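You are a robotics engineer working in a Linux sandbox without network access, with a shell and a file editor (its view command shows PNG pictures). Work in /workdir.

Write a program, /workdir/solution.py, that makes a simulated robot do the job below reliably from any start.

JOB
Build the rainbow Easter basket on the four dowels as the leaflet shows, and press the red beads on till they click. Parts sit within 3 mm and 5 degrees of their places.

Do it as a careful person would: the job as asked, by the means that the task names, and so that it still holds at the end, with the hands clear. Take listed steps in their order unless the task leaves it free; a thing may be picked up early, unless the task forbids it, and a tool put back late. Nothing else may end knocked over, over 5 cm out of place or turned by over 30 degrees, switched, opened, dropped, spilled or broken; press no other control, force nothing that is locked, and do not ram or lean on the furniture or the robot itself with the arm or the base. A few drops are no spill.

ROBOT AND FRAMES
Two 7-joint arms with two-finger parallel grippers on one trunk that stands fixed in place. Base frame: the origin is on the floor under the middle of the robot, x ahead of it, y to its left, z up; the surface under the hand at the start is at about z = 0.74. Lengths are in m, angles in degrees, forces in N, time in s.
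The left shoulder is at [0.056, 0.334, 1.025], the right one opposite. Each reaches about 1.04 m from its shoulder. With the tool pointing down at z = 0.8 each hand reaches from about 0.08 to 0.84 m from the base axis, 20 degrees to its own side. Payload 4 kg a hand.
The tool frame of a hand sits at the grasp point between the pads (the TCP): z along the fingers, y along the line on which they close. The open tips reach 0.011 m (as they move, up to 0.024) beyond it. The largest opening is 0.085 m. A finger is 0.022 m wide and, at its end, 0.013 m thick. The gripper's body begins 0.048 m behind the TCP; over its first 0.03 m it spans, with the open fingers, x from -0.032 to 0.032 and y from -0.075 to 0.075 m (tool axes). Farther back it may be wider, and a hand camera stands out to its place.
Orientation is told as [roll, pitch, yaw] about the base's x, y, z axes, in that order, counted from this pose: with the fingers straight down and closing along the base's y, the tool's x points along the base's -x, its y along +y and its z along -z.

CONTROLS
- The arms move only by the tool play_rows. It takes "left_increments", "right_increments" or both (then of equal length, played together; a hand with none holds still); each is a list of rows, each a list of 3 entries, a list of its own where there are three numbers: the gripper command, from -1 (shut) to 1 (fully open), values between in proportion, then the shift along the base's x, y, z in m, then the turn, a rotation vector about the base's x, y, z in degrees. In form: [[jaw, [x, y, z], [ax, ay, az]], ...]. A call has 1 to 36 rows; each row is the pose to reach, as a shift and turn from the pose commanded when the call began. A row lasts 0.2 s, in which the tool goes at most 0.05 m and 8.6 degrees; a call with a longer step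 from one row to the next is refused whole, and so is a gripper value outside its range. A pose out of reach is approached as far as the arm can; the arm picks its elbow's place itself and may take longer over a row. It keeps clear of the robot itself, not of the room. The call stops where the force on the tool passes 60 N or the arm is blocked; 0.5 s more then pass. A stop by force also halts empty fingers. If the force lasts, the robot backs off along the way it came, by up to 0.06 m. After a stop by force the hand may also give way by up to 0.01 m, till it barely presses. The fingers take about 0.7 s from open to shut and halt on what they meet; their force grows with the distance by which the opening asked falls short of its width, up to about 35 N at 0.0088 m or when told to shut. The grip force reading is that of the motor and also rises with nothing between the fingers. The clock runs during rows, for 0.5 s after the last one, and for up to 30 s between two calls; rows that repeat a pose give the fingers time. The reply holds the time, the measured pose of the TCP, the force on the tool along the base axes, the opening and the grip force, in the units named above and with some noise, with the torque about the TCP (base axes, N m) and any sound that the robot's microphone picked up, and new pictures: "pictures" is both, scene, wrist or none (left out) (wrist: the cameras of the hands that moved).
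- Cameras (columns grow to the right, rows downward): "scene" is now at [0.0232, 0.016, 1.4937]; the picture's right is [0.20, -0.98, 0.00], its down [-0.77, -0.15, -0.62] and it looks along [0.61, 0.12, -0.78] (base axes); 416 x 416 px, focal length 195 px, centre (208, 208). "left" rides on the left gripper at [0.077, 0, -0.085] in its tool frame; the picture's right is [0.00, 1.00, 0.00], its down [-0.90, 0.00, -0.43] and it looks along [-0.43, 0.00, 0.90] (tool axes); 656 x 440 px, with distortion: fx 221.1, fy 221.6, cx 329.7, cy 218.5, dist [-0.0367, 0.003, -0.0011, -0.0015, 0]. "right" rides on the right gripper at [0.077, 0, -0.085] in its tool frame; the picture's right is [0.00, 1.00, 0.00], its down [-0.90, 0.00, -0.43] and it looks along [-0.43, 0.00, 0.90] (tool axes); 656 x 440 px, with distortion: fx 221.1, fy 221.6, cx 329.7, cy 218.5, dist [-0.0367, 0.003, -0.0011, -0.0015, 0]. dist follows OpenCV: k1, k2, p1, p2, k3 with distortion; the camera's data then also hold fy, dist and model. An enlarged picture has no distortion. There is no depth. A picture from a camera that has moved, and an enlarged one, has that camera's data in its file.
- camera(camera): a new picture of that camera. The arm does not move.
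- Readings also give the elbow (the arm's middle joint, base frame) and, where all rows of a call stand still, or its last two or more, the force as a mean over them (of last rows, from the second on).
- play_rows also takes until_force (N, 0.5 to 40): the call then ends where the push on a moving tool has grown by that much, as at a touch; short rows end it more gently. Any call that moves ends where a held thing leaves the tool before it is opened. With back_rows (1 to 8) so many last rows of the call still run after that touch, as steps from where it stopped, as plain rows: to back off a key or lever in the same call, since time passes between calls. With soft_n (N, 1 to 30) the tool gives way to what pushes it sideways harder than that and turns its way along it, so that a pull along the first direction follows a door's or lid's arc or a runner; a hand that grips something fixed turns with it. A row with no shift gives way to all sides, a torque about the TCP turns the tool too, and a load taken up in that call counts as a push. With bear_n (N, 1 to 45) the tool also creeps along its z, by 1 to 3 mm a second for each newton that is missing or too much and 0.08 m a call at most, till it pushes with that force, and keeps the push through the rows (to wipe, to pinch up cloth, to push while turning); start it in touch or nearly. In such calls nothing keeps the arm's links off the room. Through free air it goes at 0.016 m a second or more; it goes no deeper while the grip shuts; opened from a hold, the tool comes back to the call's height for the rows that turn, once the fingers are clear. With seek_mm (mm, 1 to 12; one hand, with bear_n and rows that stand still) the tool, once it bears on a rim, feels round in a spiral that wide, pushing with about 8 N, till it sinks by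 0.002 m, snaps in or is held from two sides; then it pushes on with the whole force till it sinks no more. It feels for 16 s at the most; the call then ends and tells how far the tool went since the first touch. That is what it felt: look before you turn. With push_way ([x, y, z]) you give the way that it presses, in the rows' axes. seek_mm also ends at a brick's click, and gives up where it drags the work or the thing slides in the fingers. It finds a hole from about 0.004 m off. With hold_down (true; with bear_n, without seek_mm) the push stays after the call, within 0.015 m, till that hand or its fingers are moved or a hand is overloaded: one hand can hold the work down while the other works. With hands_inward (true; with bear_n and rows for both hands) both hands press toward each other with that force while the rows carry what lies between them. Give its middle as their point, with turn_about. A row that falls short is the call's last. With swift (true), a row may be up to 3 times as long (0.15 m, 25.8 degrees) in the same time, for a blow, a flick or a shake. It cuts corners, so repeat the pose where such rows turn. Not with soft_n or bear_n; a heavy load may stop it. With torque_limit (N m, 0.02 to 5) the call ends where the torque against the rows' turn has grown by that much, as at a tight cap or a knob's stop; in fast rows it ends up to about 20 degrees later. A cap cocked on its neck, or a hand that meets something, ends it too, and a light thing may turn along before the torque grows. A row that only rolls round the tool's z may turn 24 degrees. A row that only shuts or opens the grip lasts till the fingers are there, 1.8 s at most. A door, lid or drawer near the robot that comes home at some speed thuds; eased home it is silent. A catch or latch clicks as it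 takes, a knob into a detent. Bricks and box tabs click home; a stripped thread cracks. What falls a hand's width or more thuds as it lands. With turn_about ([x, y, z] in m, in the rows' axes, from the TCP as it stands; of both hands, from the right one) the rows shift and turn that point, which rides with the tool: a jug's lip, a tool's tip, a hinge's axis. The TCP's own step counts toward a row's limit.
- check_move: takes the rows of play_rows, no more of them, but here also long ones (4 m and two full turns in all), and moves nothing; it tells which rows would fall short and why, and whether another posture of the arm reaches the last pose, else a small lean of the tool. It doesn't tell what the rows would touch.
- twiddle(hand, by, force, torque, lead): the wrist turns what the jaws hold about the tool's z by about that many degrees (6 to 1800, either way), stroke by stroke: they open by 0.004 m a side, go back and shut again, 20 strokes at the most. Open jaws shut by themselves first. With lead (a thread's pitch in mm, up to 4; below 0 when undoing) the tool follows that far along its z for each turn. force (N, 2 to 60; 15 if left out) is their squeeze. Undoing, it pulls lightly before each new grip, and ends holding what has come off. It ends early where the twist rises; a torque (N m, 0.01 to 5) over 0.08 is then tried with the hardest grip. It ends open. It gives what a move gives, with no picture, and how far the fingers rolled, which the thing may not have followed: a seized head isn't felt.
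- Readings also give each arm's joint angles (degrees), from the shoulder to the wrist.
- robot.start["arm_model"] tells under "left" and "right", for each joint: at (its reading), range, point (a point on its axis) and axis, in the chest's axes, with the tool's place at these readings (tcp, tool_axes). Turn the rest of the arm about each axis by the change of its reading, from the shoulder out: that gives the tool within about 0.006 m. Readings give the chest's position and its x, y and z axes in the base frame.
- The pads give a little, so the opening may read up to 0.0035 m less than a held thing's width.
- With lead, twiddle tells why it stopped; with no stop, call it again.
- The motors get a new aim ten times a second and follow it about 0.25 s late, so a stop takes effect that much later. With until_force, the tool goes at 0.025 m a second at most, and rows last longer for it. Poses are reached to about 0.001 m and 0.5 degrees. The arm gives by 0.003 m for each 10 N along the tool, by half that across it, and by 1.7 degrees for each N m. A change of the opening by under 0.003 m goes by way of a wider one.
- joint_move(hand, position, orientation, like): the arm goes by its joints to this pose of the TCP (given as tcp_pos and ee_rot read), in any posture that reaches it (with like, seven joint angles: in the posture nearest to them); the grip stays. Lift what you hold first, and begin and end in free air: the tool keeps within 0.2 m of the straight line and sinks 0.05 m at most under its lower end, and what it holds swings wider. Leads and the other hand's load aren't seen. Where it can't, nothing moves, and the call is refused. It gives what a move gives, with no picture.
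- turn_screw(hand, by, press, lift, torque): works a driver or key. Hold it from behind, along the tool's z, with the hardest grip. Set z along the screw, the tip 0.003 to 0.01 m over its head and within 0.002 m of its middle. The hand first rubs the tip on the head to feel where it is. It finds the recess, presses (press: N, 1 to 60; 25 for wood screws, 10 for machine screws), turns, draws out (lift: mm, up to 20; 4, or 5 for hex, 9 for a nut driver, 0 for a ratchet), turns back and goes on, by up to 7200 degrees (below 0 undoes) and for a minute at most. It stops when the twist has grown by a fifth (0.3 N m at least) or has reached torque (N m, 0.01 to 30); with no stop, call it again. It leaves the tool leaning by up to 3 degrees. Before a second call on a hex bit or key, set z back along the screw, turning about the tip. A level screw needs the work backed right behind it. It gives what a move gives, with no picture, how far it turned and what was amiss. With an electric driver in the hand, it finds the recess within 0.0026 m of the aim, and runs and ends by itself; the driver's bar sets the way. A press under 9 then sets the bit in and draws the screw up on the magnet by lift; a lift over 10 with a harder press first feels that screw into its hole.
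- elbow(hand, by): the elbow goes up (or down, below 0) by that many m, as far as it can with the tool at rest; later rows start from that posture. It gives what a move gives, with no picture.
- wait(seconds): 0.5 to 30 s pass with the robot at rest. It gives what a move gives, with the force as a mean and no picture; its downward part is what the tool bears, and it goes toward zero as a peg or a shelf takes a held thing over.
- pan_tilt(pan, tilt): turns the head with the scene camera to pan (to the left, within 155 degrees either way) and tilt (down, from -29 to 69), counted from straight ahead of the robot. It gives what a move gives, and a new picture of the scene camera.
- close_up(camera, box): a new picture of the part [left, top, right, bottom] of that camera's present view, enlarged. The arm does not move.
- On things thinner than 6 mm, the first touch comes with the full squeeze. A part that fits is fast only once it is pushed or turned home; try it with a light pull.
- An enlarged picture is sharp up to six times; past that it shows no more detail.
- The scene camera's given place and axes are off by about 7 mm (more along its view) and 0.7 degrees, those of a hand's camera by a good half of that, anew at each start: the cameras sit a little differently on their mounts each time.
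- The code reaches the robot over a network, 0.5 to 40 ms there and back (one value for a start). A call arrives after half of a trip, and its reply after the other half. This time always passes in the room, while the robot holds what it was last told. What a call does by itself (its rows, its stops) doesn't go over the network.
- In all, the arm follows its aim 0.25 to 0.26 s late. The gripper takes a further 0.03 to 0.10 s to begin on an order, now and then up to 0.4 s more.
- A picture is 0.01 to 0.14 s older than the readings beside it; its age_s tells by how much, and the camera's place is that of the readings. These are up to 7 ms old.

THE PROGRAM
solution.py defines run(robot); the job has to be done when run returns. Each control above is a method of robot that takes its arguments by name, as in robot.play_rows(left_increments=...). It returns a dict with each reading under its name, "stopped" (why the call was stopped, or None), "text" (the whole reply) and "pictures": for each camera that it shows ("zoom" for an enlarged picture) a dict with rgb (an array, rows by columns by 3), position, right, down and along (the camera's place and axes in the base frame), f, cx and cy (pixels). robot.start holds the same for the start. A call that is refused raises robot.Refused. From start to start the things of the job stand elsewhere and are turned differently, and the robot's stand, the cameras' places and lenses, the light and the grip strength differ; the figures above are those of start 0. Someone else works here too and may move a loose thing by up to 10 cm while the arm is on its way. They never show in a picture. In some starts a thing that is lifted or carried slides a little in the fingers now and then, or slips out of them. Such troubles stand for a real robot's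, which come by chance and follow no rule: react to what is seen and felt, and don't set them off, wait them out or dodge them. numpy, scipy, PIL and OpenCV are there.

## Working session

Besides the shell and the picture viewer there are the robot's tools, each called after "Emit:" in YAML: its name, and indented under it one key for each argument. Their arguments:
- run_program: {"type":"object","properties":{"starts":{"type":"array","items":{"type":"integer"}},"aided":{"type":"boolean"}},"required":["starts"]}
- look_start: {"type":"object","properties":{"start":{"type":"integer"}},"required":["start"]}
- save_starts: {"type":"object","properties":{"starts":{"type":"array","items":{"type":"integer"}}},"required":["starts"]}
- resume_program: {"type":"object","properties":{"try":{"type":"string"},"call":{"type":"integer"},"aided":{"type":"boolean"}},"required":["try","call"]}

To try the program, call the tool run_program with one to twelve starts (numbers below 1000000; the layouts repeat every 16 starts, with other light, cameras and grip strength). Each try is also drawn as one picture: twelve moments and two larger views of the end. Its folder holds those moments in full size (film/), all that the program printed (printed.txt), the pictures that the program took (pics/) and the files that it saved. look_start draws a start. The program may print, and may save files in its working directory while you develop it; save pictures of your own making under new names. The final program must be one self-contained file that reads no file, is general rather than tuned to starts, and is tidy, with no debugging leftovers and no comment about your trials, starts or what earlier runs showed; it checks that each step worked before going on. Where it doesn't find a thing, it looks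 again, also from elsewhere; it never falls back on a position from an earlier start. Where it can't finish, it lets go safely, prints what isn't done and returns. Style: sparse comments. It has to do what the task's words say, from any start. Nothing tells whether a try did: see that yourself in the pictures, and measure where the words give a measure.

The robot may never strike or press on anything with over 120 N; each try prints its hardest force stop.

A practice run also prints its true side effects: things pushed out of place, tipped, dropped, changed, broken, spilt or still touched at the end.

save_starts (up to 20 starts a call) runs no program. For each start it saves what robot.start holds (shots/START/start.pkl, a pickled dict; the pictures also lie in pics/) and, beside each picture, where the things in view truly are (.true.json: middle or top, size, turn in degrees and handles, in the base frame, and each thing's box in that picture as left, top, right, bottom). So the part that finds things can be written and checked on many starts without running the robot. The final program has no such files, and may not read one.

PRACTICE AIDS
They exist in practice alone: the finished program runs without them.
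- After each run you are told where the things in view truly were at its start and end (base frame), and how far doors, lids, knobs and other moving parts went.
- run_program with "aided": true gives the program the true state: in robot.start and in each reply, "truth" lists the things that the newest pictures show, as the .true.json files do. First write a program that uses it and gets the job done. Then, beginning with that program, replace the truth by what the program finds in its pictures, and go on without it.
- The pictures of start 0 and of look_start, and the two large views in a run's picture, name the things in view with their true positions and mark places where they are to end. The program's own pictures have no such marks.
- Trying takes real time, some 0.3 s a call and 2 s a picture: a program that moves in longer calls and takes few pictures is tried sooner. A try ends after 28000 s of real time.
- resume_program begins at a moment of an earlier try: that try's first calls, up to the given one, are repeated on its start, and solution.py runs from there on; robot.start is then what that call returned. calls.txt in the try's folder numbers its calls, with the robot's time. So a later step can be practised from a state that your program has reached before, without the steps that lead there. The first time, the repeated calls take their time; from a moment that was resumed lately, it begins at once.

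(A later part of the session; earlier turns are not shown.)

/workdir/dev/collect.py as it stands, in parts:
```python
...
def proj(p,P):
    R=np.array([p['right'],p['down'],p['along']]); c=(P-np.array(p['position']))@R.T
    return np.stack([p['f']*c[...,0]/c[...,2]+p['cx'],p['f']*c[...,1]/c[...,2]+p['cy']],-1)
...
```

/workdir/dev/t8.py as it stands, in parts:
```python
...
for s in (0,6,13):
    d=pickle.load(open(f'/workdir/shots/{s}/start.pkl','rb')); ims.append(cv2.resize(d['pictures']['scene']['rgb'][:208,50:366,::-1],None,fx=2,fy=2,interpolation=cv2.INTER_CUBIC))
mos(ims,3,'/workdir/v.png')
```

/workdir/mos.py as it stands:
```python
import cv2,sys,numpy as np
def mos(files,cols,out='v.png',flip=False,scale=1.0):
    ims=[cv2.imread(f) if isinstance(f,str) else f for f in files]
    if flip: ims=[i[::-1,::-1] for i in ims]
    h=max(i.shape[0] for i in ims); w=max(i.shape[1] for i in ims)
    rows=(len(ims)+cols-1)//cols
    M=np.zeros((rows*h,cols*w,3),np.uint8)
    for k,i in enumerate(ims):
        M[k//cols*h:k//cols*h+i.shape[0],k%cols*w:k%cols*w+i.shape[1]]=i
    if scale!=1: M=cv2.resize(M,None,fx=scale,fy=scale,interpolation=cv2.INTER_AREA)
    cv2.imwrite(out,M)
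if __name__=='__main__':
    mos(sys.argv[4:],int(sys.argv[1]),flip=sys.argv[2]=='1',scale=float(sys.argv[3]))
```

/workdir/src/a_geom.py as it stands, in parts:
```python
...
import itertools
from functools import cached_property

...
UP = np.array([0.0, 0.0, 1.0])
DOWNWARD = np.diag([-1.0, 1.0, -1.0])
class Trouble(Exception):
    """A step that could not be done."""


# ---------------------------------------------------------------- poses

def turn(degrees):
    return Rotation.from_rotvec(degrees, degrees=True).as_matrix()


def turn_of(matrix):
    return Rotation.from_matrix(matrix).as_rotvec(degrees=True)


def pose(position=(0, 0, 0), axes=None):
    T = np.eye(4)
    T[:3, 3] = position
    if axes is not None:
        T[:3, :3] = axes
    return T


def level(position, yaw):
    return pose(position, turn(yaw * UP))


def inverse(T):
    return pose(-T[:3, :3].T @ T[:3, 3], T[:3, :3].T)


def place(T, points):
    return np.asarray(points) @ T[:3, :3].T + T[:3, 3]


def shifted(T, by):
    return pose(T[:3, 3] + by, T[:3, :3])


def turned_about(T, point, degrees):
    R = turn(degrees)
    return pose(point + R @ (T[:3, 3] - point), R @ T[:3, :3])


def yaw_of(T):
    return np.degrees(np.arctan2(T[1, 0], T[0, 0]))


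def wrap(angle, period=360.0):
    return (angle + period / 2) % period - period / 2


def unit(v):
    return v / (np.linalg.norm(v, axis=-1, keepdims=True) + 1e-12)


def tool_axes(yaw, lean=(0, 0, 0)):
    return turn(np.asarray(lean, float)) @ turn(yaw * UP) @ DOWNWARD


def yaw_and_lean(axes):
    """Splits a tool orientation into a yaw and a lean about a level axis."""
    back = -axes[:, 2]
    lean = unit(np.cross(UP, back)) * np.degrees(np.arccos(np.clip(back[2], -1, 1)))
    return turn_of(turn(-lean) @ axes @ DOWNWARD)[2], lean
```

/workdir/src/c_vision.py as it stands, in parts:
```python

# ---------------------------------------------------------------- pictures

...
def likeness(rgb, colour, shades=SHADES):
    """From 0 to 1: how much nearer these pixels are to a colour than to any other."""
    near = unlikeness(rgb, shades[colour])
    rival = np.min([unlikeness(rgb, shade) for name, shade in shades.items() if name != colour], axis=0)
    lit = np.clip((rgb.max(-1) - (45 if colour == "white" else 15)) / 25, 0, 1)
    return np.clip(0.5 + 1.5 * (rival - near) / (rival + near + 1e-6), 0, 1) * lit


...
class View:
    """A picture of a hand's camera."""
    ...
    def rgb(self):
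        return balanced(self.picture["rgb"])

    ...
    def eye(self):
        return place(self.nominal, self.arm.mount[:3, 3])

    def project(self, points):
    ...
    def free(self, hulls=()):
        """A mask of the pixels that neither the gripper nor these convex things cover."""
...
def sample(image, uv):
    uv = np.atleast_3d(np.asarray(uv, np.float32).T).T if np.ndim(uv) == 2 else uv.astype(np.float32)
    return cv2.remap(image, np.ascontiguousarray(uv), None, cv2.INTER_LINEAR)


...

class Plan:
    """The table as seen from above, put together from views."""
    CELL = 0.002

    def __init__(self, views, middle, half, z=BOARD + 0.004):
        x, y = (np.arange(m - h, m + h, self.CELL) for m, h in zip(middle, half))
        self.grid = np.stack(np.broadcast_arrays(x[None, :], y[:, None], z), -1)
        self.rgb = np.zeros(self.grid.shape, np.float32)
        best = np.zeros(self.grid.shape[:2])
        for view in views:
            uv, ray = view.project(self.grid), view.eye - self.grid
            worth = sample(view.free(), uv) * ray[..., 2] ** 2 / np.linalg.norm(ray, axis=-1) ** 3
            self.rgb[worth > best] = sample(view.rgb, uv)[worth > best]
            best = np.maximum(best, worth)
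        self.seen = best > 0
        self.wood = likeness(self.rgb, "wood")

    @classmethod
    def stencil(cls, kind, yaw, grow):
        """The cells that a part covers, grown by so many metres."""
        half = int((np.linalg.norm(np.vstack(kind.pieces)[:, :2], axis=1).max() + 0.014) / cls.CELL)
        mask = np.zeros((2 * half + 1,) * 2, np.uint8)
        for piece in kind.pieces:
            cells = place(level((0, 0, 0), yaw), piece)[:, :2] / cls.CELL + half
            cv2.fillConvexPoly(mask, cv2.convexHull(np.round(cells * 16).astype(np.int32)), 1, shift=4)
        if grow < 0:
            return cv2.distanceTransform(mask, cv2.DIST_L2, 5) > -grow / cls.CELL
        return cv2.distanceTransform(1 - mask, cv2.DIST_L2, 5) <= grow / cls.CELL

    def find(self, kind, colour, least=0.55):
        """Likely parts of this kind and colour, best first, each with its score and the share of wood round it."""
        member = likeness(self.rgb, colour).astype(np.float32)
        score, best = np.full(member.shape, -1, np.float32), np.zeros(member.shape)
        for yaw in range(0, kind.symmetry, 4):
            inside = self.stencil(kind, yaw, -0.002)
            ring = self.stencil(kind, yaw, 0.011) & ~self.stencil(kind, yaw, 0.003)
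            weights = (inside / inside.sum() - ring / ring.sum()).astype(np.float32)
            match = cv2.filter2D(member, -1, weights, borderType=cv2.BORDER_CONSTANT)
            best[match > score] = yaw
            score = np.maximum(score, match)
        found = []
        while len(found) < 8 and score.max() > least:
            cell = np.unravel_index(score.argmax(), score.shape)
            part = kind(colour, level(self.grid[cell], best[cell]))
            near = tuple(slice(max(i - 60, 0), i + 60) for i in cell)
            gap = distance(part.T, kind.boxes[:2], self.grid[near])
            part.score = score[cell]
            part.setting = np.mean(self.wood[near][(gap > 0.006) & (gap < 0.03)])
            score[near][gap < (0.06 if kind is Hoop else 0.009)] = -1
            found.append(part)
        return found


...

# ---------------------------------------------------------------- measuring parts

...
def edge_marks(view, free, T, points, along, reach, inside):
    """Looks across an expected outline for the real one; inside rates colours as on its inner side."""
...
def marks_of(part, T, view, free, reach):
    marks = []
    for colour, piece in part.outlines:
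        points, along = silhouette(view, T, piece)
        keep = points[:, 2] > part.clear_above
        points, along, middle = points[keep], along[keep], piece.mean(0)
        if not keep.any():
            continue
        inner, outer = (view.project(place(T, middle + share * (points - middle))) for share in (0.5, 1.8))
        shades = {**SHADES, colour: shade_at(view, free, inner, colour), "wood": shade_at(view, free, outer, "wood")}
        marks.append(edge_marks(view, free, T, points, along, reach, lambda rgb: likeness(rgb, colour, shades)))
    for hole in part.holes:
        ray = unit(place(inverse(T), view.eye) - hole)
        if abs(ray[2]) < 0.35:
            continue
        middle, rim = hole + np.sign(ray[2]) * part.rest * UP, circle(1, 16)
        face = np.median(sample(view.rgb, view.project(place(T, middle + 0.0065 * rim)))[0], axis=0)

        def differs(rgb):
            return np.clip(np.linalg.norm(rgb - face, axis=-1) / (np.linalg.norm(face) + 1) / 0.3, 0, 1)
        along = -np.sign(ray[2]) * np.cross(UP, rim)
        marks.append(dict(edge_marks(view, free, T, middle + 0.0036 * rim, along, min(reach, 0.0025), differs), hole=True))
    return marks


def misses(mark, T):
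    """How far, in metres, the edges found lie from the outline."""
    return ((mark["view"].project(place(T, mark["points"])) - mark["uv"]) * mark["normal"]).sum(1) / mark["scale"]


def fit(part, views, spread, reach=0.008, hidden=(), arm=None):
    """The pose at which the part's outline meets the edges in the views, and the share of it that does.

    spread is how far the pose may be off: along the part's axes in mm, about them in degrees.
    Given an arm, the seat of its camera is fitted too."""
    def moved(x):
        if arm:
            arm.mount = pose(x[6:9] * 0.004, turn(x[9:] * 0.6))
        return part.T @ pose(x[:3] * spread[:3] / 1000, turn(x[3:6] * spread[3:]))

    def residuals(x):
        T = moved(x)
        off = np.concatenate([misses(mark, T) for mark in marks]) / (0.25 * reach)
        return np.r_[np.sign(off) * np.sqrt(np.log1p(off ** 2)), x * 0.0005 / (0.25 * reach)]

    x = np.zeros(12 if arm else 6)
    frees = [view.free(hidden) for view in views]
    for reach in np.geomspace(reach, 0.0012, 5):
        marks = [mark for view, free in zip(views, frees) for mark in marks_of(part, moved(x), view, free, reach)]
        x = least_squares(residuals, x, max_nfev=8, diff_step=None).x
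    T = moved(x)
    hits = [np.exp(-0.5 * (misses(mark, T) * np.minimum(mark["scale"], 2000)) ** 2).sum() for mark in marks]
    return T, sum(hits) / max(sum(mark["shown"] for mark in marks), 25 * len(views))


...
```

```bash
cd /workdir && cat > src/b_shapes.py <<'E'


# ---------------------------------------------------------------- shapes

TABLE, BOARD = 0.740, 0.748
PITCH, THICK, WIDE, DOWEL = 0.055, 0.009, 0.018, 0.072
OPEN = 0.085
RAINBOW = ("purple", "blue", "green", "yellow", "orange", "pink")
CORNERS = np.array(list(itertools.product((-1.0, 1.0), repeat=3)))


def box(x, y, z):
    """Middle and half sizes of the box with these ranges."""
    ranges = np.array([x, y, z], float)
    return np.array([ranges.mean(1), np.abs(ranges[:, 1] - ranges[:, 0]) / 2])


def corners(b):
    return b[0] + CORNERS * b[1]


def distance(T, boxes, points):
    """How far the points are from the nearest of these boxes; below zero inside one."""
    local = place(inverse(T), points)
    nearest = np.inf
    for middle, half in boxes:
        beyond = np.abs(local - middle) - half
        nearest = np.minimum(nearest, np.linalg.norm(np.maximum(beyond, 0), axis=-1) + np.minimum(beyond.max(-1), 0))
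    return nearest


def circle(radius, count):
    angle = np.arange(count) * 2 * np.pi / count
    return radius * np.c_[np.cos(angle), np.sin(angle), 0 * angle]


def rounded_bar(half, radius):
    quarter = np.abs(circle(radius, 20)[:6])
    return (CORNERS[:, None] * (np.subtract(half, [radius, radius, 0]) + quarter)).reshape(-1, 3)


def tip_depth(opening):
    """How far the fingertips reach beyond the TCP."""
    return np.sqrt(0.055 ** 2 - (opening / 2 - 0.006) ** 2) - 0.0305


def finger_boxes(opening):
    """The two fingertips, then the two knuckles."""
    tip, pad = tip_depth(opening), opening / 2
    return [box((-wide, wide), (side * pad, side * (pad + thick)), (tip - low, tip - high))
            for wide, thick, low, high in ((0.011, 0.0135, 0, 0.035), (0.014, 0.033, 0.035, 0.06))
            for side in (1, -1)]


def hand_boxes(opening):
    return finger_boxes(opening) + [box((-0.022, 0.022), (-0.066, 0.066), (-0.036, -0.048)),
                                    box((-0.034, 0.034), (-0.077, 0.077), (-0.048, -0.09)),
                                    box((-0.065, 0.1), (-0.03, 0.03), (-0.068, -0.16)),
                                    box((-0.05, 0.09), (-0.052, 0.052), (-0.12, -0.35))]


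class Part:
    """A thing on the table: convex pieces and holes as cameras see them, and boxes to keep clear of."""
    holes = np.zeros((0, 3))
    lowest_edge, grain, extent, footprint = -1.0, 0.004, 0.11, slice(0, 1)

    def __init__(self, colour, T):
        self.colour, self.T = colour, T
        self.failed = []

    def __str__(self):
        return f"{self.colour} {type(self).__name__.lower()}"

    @property
    def position(self):
        return self.T[:3, 3]

    @property
    def outlines(self):
        return [(self.colour, piece) for piece in self.pieces]

    def hulls(self):
        return [place(self.T, corners(b)) for b in self.boxes]

    def points(self):
        return np.vstack(self.hulls())

    @classmethod
    @cache
    def skin(cls):
        patches = []
        for middle, half in cls.boxes:
            axes = [np.linspace(-1, 1, int(2 * h / cls.grain) + 2) for h in half]
            cube = np.stack(np.meshgrid(*axes), -1).reshape(-1, 3)
            patches.append(middle + half * cube[np.abs(cube).max(1) == 1])
        return np.vstack(patches)

    @classmethod
    def pattern(cls, points):
        """Where its colour is and is not, as seen from above."""
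        gap = distance(np.eye(4), [b * [1, 1, 0] + [[0, 0, 0], UP] for b in cls.boxes[cls.footprint]], points)
        return [(1, gap < -0.002), (-1, (gap > 0.003) & (gap < 0.011))]


class Slat(Part):
    yaws, spins, rest = range(0, 180, 4), (0, 180), THICK / 2
    pieces = [rounded_bar((0.07, WIDE / 2, rest), 0.004)]
    holes = np.array([[PITCH, 0, 0], [-PITCH, 0, 0]])
    boxes = [box((-0.07, 0.07), (-WIDE / 2, WIDE / 2), (-rest, rest))]
    spread = np.array([8, 8, 6, 25, 6, 6])


class Hoop(Part):
    yaws, spins, rest, footprint = range(0, 180, 4), (0, 180), 0.003, slice(0, 2)
    band, crown = 0.014, 0.083
    feet = np.array([[0, PITCH, 0], [0, -PITCH, 0]])
    arch = np.vstack([feet[0], circle(PITCH, 16)[:9, [2, 0, 1]] + (crown - PITCH) * UP, feet[1]])
    pieces = list(rounded_bar((0.07, WIDE / 2, rest), 0.004) + feet[:, None])
    holes = (Slat.holes + feet[:, None]).reshape(-1, 3)
    boxes = [np.array([foot, [0.07, WIDE / 2, 0.003]]) for foot in feet]
    boxes += [np.array([(a + b) / 2, np.abs(a - b) / 2 + [0.007, 0.003, 0.003]]) for a, b in zip(arch, arch[1:])]
    spread = np.array([8, 8, 6, 5, 5, 6])


class Bead(Part):
    yaws, spins, rest, radius, extent = [0], range(0, 360, 15), 0.0075, 0.0105, 0.025
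    pieces = [np.vstack([0.0105 * (np.cos(a) * circle(1, 40) + np.sin(a) * UP)
                         for a in np.linspace(-np.arcsin(rest / radius), np.pi / 2, 16)])]
    boxes = [box((-0.0095, 0.0095), (-0.0095, 0.0095), (-rest, radius))]
    spread = np.array([8, 8, 8, 0.1, 0.1, 0.1])


class Base(Part):
    yaws, rest, lowest_edge = range(-44, 45, 4), 0.019, -0.003
    felt = box((-0.044, 0.044), (-0.044, 0.044), (0.001, 0.001))
    plate = box((-0.075, 0.075), (-0.075, 0.075), (-0.016, 0))
    dowels = np.array([[1, 1, 0], [1, -1, 0], [-1, 1, 0], [-1, -1, 0]]) * PITCH
    outlines = [("green", corners(felt)), ("white", corners(plate) * (0.995 + 0.005 * (CORNERS[:, 2:] > 0)))]
    boxes = [felt, plate] + [box((x - 0.003, x + 0.003), (y - 0.003, y + 0.003), (0, DOWEL)) for x, y, _ in dowels]
    spread = np.array([8, 8, 0.4, 0.15, 0.15, 5])


class Leaflet(Part):
    yaws, grain, extent, lean = range(-30, 31, 2), 0.012, 0.26, 23
    boxes = [box((0, 0), (-0.21, 0.21), (0, 0.3))]

    @classmethod
    def pattern(cls, points):
        x, y = points[..., 0], np.abs(points[..., 1])
        foot = (x > 0) & (x < 0.012)
        return [(1, foot & (y < 0.2)), (-0.5, (x < 0) & (x > -0.012) & (y < 0.2)), (-0.5, foot & (y > 0.22) & (y < 0.25))]
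E
python - <<'E'
s=open('/workdir/src/c_vision.py').read()
a=s.index('class Plan'); b=s.index('# ---------------------------------------------------------------- measuring')
s=s[:a]+'''class Plan:
    """The table as seen from above, put together from views."""
    CELL = 0.002

    def __init__(self, views, middle, half, z=BOARD + 0.004, hidden=()):
        self.grid = self.cells(middle, half, z)
        self.rgb = np.zeros(self.grid.shape, np.float32)
        best = np.zeros(self.grid.shape[:2])
        for view in views:
            uv, ray = view.project(self.grid), view.eye - self.grid
            worth = sample(view.free(hidden), uv) * ray[..., 2] ** 2 / np.linalg.norm(ray, axis=-1) ** 3
            self.rgb[worth > best] = sample(view.rgb, uv)[worth > best]
            best = np.maximum(best, worth)

    @classmethod
    def cells(cls, middle, half, z):
        x, y = (m + cls.CELL * np.arange(-int(h / cls.CELL), int(h / cls.CELL) + 1) for m, h in zip(middle, half))
        return np.stack(np.broadcast_arrays(x[None, :], y[:, None], z), -1)

    @classmethod
    @cache
    def stencil(cls, kind, yaw):
        zones = kind.pattern(cls.cells((0, 0), (kind.extent,) * 2, 0) @ turn(yaw * UP))
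        return sum(weight * zone / zone.sum() for weight, zone in zones).astype(np.float32)

    def find(self, kind, colour, least=0.5):
        """Likely parts of this kind and colour, best first, each with the share of wood round it."""
        member = likeness(self.rgb, colour).astype(np.float32)
        score, best = np.full(member.shape, -1, np.float32), np.zeros(member.shape)
        for yaw in kind.yaws:
            match = cv2.filter2D(member, -1, self.stencil(kind, yaw), borderType=cv2.BORDER_CONSTANT)
            best[match > score] = yaw
            score = np.maximum(score, match)
        found = []
        while len(found) < 8 and score.max() > least:
            cell = np.unravel_index(score.argmax(), score.shape)
            part = kind(colour, level(self.grid[cell], best[cell]))
            near = tuple(slice(max(i - 60, 0), i + 60) for i in cell)
            gap = distance(part.T, kind.boxes[kind.footprint], self.grid[near])
            part.setting = likeness(self.rgb[near][(gap > 0.006) & (gap < 0.03)], "wood").mean()
            score[near][gap < (0.06 if kind is Hoop else 0.009)] = -1
            found.append(part)
        return found


'''+s[b:]
s=s.replace("part.clear_above","part.lowest_edge")
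a=s.index('def fit(')
s=s[:a]+'''def fit(part, T, views, spread, reach=0.008, hidden=(), arm=None):
    """The pose near T at which the part's outline meets the edges in the views, and the share of it that does.

    spread is how far T may be off: along the part's axes in mm, about them in degrees.
    Given an arm, the seat of its camera is fitted too."""
    def moved(x):
        if arm:
            arm.mount = pose(x[6:9] * 0.004, turn(x[9:] * 0.6))
        return T @ pose(x[:3] * spread[:3] / 1000, turn(x[3:6] * spread[3:]))

    def residuals(x):
        guess = moved(x)
        off = np.concatenate([np.zeros(0)] + [misses(mark, guess) for mark in marks]) / (0.25 * reach)
        return np.r_[np.sign(off) * np.sqrt(np.log1p(off ** 2)), x * 0.0005 / (0.25 * reach)]

    x = np.zeros(12 if arm else 6)
    frees = [view.free(hidden) for view in views]
    for reach in np.geomspace(reach, 0.0012, 5):
        marks = [mark for view, free in zip(views, frees) for mark in marks_of(part, moved(x), view, free, reach)]
        x = least_squares(residuals, x, max_nfev=8).x
    best = moved(x)
    hits = sum(np.exp(-0.5 * (misses(mark, best) * np.minimum(mark["scale"], 1600)) ** 2).sum() for mark in marks)
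    return best, hits / max(sum(mark["shown"] for mark in marks), 20 * len(views))


def best_fit(part, guesses, views, spread, enough=0.82, **options):
    fits = []
    for T in guesses:
        fits.append(fit(part, T, views, spread, **options))
        if fits[-1][1] > enough:
            break
    T, quality = max(fits, key=lambda f: f[1])
    return T @ tilted(180 if isinstance(part, Slat) and T[2, 2] < 0 else 0, 0), quality
'''
s=s.replace('''        marks.append(dict(edge_marks(view, free, T, middle + 0.0036 * rim, along, min(reach, 0.0025), differs), hole=True))''','''        marks.append(edge_marks(view, free, T, middle + 0.0036 * rim, along, min(reach, 0.0025), differs))''')
open('/workdir/src/c_vision.py','w').write(s)
s=open('/workdir/src/a_geom.py').read()
s=s.replace("import cached_property","import cache, cached_property")
s=s.replace('''def inverse(T):''','''def tilted(roll, pitch):
    return pose(axes=turn([0, pitch, 0]) @ turn([roll, 0, 0]))


def inverse(T):''')
s=s.replace('''def wrap(''','''def roll_and_pitch(T):
    return np.degrees([np.arctan2(T[2, 1], T[2, 2]), -np.arcsin(np.clip(T[2, 0], -1, 1))])


def wrap(''')
open('/workdir/src/a_geom.py','w').write(s)
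E
cat > src/d_arm.py <<'E'


# ---------------------------------------------------------------- arms

class Arm:
    WRIST = 0.31
    NEAREST, FARTHEST, ACROSS = 0.262, 0.722, 80

    def __init__(self, robot, side):
        self.robot, self.side = robot, side
        self.sign = 1 if side == "left" else -1
        self.shoulder = np.array([0.056, 0.334 * self.sign, 1.025])
        self.mount = np.eye(4)
        self.held = self.hold = None
        self.read(robot.start)
        self.aim, self.opening = self.T.copy(), OPEN
        self.first = View(robot.start["pictures"][side], self)

    def read(self, reply):
        def value(name):
            return np.array(reply[f"{self.side}_{name}"], float)
        axes = Rotation.from_euler("xyz", value("ee_rot"), degrees=True).as_matrix() @ DOWNWARD
        self.T = pose(value("tcp_pos"), axes)
        self.force, self.width = value("wrist_force"), float(value("gripper_width"))
        self.joints, self.text = value("joint angles"), reply["text"]
        if self.held:
            self.held.T = self.T @ self.hold

    @property
    def position(self):
        return self.T[:3, 3]

    def points(self, T):
        """The corners of the hand and of what it holds, with the tool at T."""
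        points = [corners(b) for b in hand_boxes(self.opening)]
        if self.held:
            points += [place(self.hold, corners(b)) for b in self.held.boxes]
        return place(T, np.vstack(points))

    def polar(self, position):
        d = position[:2] - self.shoulder[:2]
        return np.hypot(*d), np.degrees(np.arctan2(d[1], d[0]))

    def easy_yaw(self, position):
        """The tool yaw that leaves the last joint in the middle of its range."""
        return self.polar(position)[1] + 180 * self.sign

    def twist(self, T):
        return wrap(yaw_and_lean(T[:3, :3])[0] - self.easy_yaw(self.wrist(T)))

    def wrist(self, T):
        return T[:3, 3] - self.WRIST * T[:3, 2]

    def stretch(self, T):
        return np.linalg.norm(self.wrist(T) - self.shoulder)

    def strain(self, T):
        """0 for an easy pose, rising toward the arm's limits, and infinite beyond them."""
        stretch, across = self.stretch(T), -self.sign * self.polar(self.wrist(T))[1]
        if not self.NEAREST <= stretch <= self.FARTHEST or across > self.ACROSS or abs(self.twist(T)) > 130:
            return np.inf
        return (abs(self.twist(T)) / 130) ** 2 + max(stretch - 0.66, 0.3 - stretch, 0) * 15 + max(across - 50, 0) / 8

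    def leaned(self, T, about=None):
        """T, leaned about a point by as little as brings the wrist within reach."""
        about = T[:3, 3] if about is None else about
        axis = unit(np.cross(UP, self.wrist(T) - self.shoulder))
        way = 1 if self.stretch(T) < self.NEAREST + 0.1 else -1
        for angle in range(40):
            leaned = turned_about(T, about, way * angle * axis)
            if self.NEAREST + 0.01 <= self.stretch(leaned) <= self.FARTHEST - 0.005:
                break
        return leaned

    def rows(self, poses):
        jaw = float(np.clip(2 * self.opening / OPEN - 1, -1, 1))
        return [[jaw, (T[:3, 3] - self.aim[:3, 3]).tolist(), turn_of(T[:3, :3] @ self.aim[:3, :3].T).tolist()]
                for T in poses]

    def play(self, poses, **options):
        """Moves through the poses; False if the arm was stopped on the way."""
        while poses:
            count = 1
            while count < min(len(poses), 36):
                if np.linalg.norm(turn_of(poses[count][:3, :3] @ self.aim[:3, :3].T)) > 165:
                    break
                count += 1
            batch, poses = poses[:count], poses[count:]
            reply = self.robot.play_rows(**{f"{self.side}_increments": self.rows(batch)}, **options)
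            self.read(reply)
            strayed = np.linalg.norm(self.position - batch[-1][:3, 3]) > 0.006
            self.aim = self.T.copy() if reply["stopped"] or strayed else batch[-1].copy()
            if self.held and self.width < 0.005:
                lost, self.held = self.held, None
                raise Dropped(lost)
            if reply["stopped"]:
                return False
        return True

    def line(self, goal, step=0.04, start=None):
        start = self.aim if start is None else start
        shift = goal[:3, 3] - start[:3, 3]
        swing = turn_of(goal[:3, :3] @ start[:3, :3].T)
        count = int(np.ceil(max(np.linalg.norm(shift) / step, np.linalg.norm(swing) / 8, 1)))
        return [pose(start[:3, 3] + u * shift, turn(u * swing) @ start[:3, :3])
                for u in np.arange(1, count + 1) / count]

    def arc(self, start, goal, dodge, step):
        """A way round the shoulder that turns the wrist through the middle of its range."""
        now = -self.sign * self.joints[6]
        ends = []
        for T, twist in ((start, now + wrap(self.twist(start) - now)), (goal, self.twist(goal))):
            radius, bearing = self.polar(self.wrist(T))
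            ends.append(np.r_[radius, bearing, T[2, 3], bearing + 180 * self.sign + twist, yaw_and_lean(T[:3, :3])[1]])
        count = int(max(abs(ends[1][3] - ends[0][3]) / 8, np.linalg.norm(goal[:3, 3] - start[:3, 3]) / step)) + 1
        way = [start]
        for radius, bearing, z, yaw, *lean in np.linspace(ends[0], ends[1], count + 1)[1:-1]:
            axes = tool_axes(yaw, lean)
            x, y, _ = self.shoulder + turn(bearing * UP) @ [radius, 0, 0] + self.WRIST * axes[:, 2]
            way += self.line(dodge(pose((x, y, z), axes)), 0.048, way[-1])
        return way[1:] + self.line(goal, 0.048, way[-1])

    def way_to(self, goal, height, dodge, step):
        """Up to the height, across, and down to the goal."""
        def raised(T):
            return self.leaned(shifted(T, (height - T[2, 3]) * UP)) if T[2, 3] < height - 0.003 else T
        start, over = raised(self.aim), raised(goal)
        return ([] if start is self.aim else self.line(start, step), self.arc(start, over, dodge, step),
                [] if over is goal else self.line(goal, step, over))

    def nudge(self, goal, gain=1.0, step=0.04, **options):
        """A short straight move that corrects what the readings show to be off."""
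        error = goal[:3, 3] - self.position
        swing = turn_of(goal[:3, :3] @ self.T[:3, :3].T)
        target = pose(self.aim[:3, 3] + error * [gain, gain, 1], turn(gain * swing) @ self.aim[:3, :3])
        return self.play(self.line(target, step), **options)

    def settle(self, goal, points, within):
        """Corrects the pose till these points of the tool frame stand over their places."""
        for gain in (1, 0.8, 0.8, 0.6, 0.6, 0.6):
            error = place(self.T, points) - place(goal, points)
            if np.linalg.norm(error[:, :2], axis=1).max() < within and np.abs(error[:, 2]).max() < 0.002:
                return
            self.nudge(goal, gain)

    def back(self, by):
        self.play(self.line(shifted(self.aim, by)))

    def grip(self, opening):
        self.opening = opening
        self.play([self.aim])

    def rest(self):
        self.read(self.robot.wait(seconds=0.5))

    def look(self, points=None, margin=14):
        """A picture, enlarged round the points if any are given."""
        if points is None:
            return View(self.robot.camera(camera=self.side)["pictures"][self.side], self)
        uv = self.first.project(place(self.first.tool @ inverse(self.T), points))
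        low = np.clip(uv.min(0) - margin, 0, self.first.size - 60)
        high = np.clip(uv.max(0) + margin, low + 60, self.first.size)
        reply = self.robot.close_up(camera=self.side, box=[*map(int, low), *map(int, high)])
        return View(reply["pictures"]["zoom"], self)
E
python - <<'E'
s=open('/workdir/src/a_geom.py').read()
s=s.replace('''    """A step that could not be done."""
''','''    """A step that could not be done."""


class Dropped(Trouble):
    def __init__(self, part):
        super().__init__(f"the {part} slipped out of the fingers")
        self.part = part
''')
open('/workdir/src/a_geom.py','w').write(s)
E
cd dev; cat > t9.py <<'E'
from lib import *
ims=[]
for s in range(0,32):
    d=pickle.load(open(f'/workdir/shots/{s}/start.pkl','rb')); r=types.SimpleNamespace(start=d)
    V=[Arm(r,x).first for x in('left','right')]; t0=time.time()
    P=Plan(V,(.55,.05),(.5,.65),BOARD+.019); B=P.find(Base,'green'); q=[round(fit(b,b.T,[v],b.spread,.012)[1],2) for b in B[:2] for v in V]
    P=Plan(V,(.6,.05),(.45,.65),TABLE); Lf=P.find(Leaflet,'white',.3)
    print(s,[(b.position[:2],round(b.setting,2)) for b in B],q,[(l.position[:2],yaw_of(l.T)) for l in Lf[:1]],round(time.time()-t0,1))
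    if s in(0,2,6,13) and Lf:
        l=Lf[0]; l.T=l.T@tilted(0,l.lean); p=d['pictures']['scene']
        from ortho import proj
        im=cv2.resize(p['rgb'][...,::-1],None,fx=2,fy=2); cv2.polylines(im,[cv2.convexHull((proj(p,l.points())*2).astype(np.int32))],True,(0,0,255)); ims.append(im[100:500,200:650])
mos(ims,4,'/workdir/v.png')
E
python t9.py | sed 's/np.float[0-9]*//g; s/array//g'
```

```text
0 [(([0.502, 0.13 ]), (0.04))] [(0.89), (0.91)] [(([0.218, 0.206]), (2.0))] 3.8
1 [(([0.458, 0.076]), (0.06))] [(0.62), (0.97)] [(([0.218, 0.16 ]), (2.0))] 3.5
2 [(([0.304, 0.078]), (0.07))] [(0.93), (0.96)] [(([0.624, 0.106]), (2.0))] 3.1
3 [(([0.346, 0.038]), (0.03))] [(0.96), (0.73)] [(([0.194, 0.168]), (2.0))] 2.8
4 [(([0.424, 0.058]), (0.11))] [(0.88), (0.82)] [(([ 0.298, -0.398]), (-2.0))] 3.2
5 [(([0.398, 0.122]), (0.03))] [(0.96), (0.94)] [(([0.748, 0.178]), (4.0))] 3.0
6 [(([0.422, 0.204]), (0.09))] [(0.9), (0.95)] [(([0.216, 0.22 ]), (2.0))] 2.9
7 [(([0.388, 0.2  ]), (0.08))] [(0.7), (0.94)] [(([0.152, 0.018]), (0.0))] 3.2
8 [(([ 0.504, -0.03 ]), (0.09))] [(0.97), (0.95)] [(([0.836, 0.058]), (4.0))] 3.3
9 [(([0.352, 0.068]), (0.04))] [(0.95), (0.71)] [(([ 0.184, -0.136]), (0.0))] 3.3
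10 [(([0.41 , 0.104]), (0.04))] [(0.86), (0.94)] [(([0.224, 0.208]), (2.0))] 3.1
11 [(([0.366, 0.082]), (0.02))] [(0.5), (0.64)] [(([0.21 , 0.162]), (2.0))] 3.0
12 [(([0.534, 0.056]), (0.02))] [(0.78), (0.94)] [(([0.22 , 0.198]), (2.0))] 3.0
13 [(([0.366, 0.046]), (0.06))] [(0.91), (0.89)] [(([0.764, 0.062]), (2.0))] 3.0
14 [(([0.366, 0.014]), (0.06))] [(0.89), (0.77)] [(([0.21 , 0.148]), (2.0))] 3.4
15 [(([0.42 , 0.174]), (0.09))] [(0.96), (0.93)] [(([0.178, 0.228]), (0.0))] 3.1
16 [(([0.508, 0.124]), (0.03))] [(0.95), (0.92)] [(([0.858, 0.122]), (-4.0))] 2.9
17 [(([0.454, 0.072]), (0.04))] [(0.88), (0.98)] [(([0.192, 0.184]), (2.0))] 3.1
18 [(([0.296, 0.072]), (0.04))] [(0.87), (0.9)] [(([0.626, 0.112]), (4.0))] 3.0
19 [(([0.342, 0.038]), (0.03))] [(0.9), (0.79)] [(([0.704, 0.144]), (2.0))] 3.0
20 [(([0.42 , 0.066]), (0.05))] [(0.74), (0.93)] [(([ 0.296, -0.396]), (-2.0))] 3.3
21 [(([0.404, 0.118]), (0.04))] [(0.91), (0.95)] [(([0.21 , 0.166]), (2.0))] 3.5
22 [(([0.422, 0.208]), (0.05))] [(0.73), (0.93)] [(([0.802, 0.12 ]), (4.0))] 3.3
23 [(([0.38 , 0.198]), (0.04))] [(0.65), (0.91)] [(([0.214, 0.226]), (2.0))] 3.0
24 [(([ 0.496, -0.034]), (0.02))] [(0.79), (0.97)] [(([ 0.19 , -0.128]), (0.0))] 3.2
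25 [(([0.35 , 0.068]), (0.05))] [(0.91), (0.81)] [(([0.2 , 0.15]), (2.0))] 3.1
26 [(([0.412, 0.104]), (0.04))] [(0.85), (0.92)] [(([0.748, 0.216]), (6.000000000000001))] 3.0
27 [(([0.35 , 0.072]), (0.05))] [(0.98), (0.9)] [(([0.672, 0.082]), (0.0))] 2.9
28 [(([0.528, 0.062]), (0.02))] [(0.93), (0.94)] [(([0.202, 0.166]), (2.0))] 2.9
29 [(([0.366, 0.05 ]), (0.04))] [(0.9), (0.92)] [(([0.196, 0.172]), (2.0))] 3.0
30 [(([0.364, 0.016]), (0.06))] [(0.82), (0.96)] [(([ 0.714, -0.03 ]), (-2.0))] 3.0
31 [(([0.416, 0.178]), (0.05))] [(0.85), (0.95)] [(([0.214, 0.214]), (2.0))] 3.5
```

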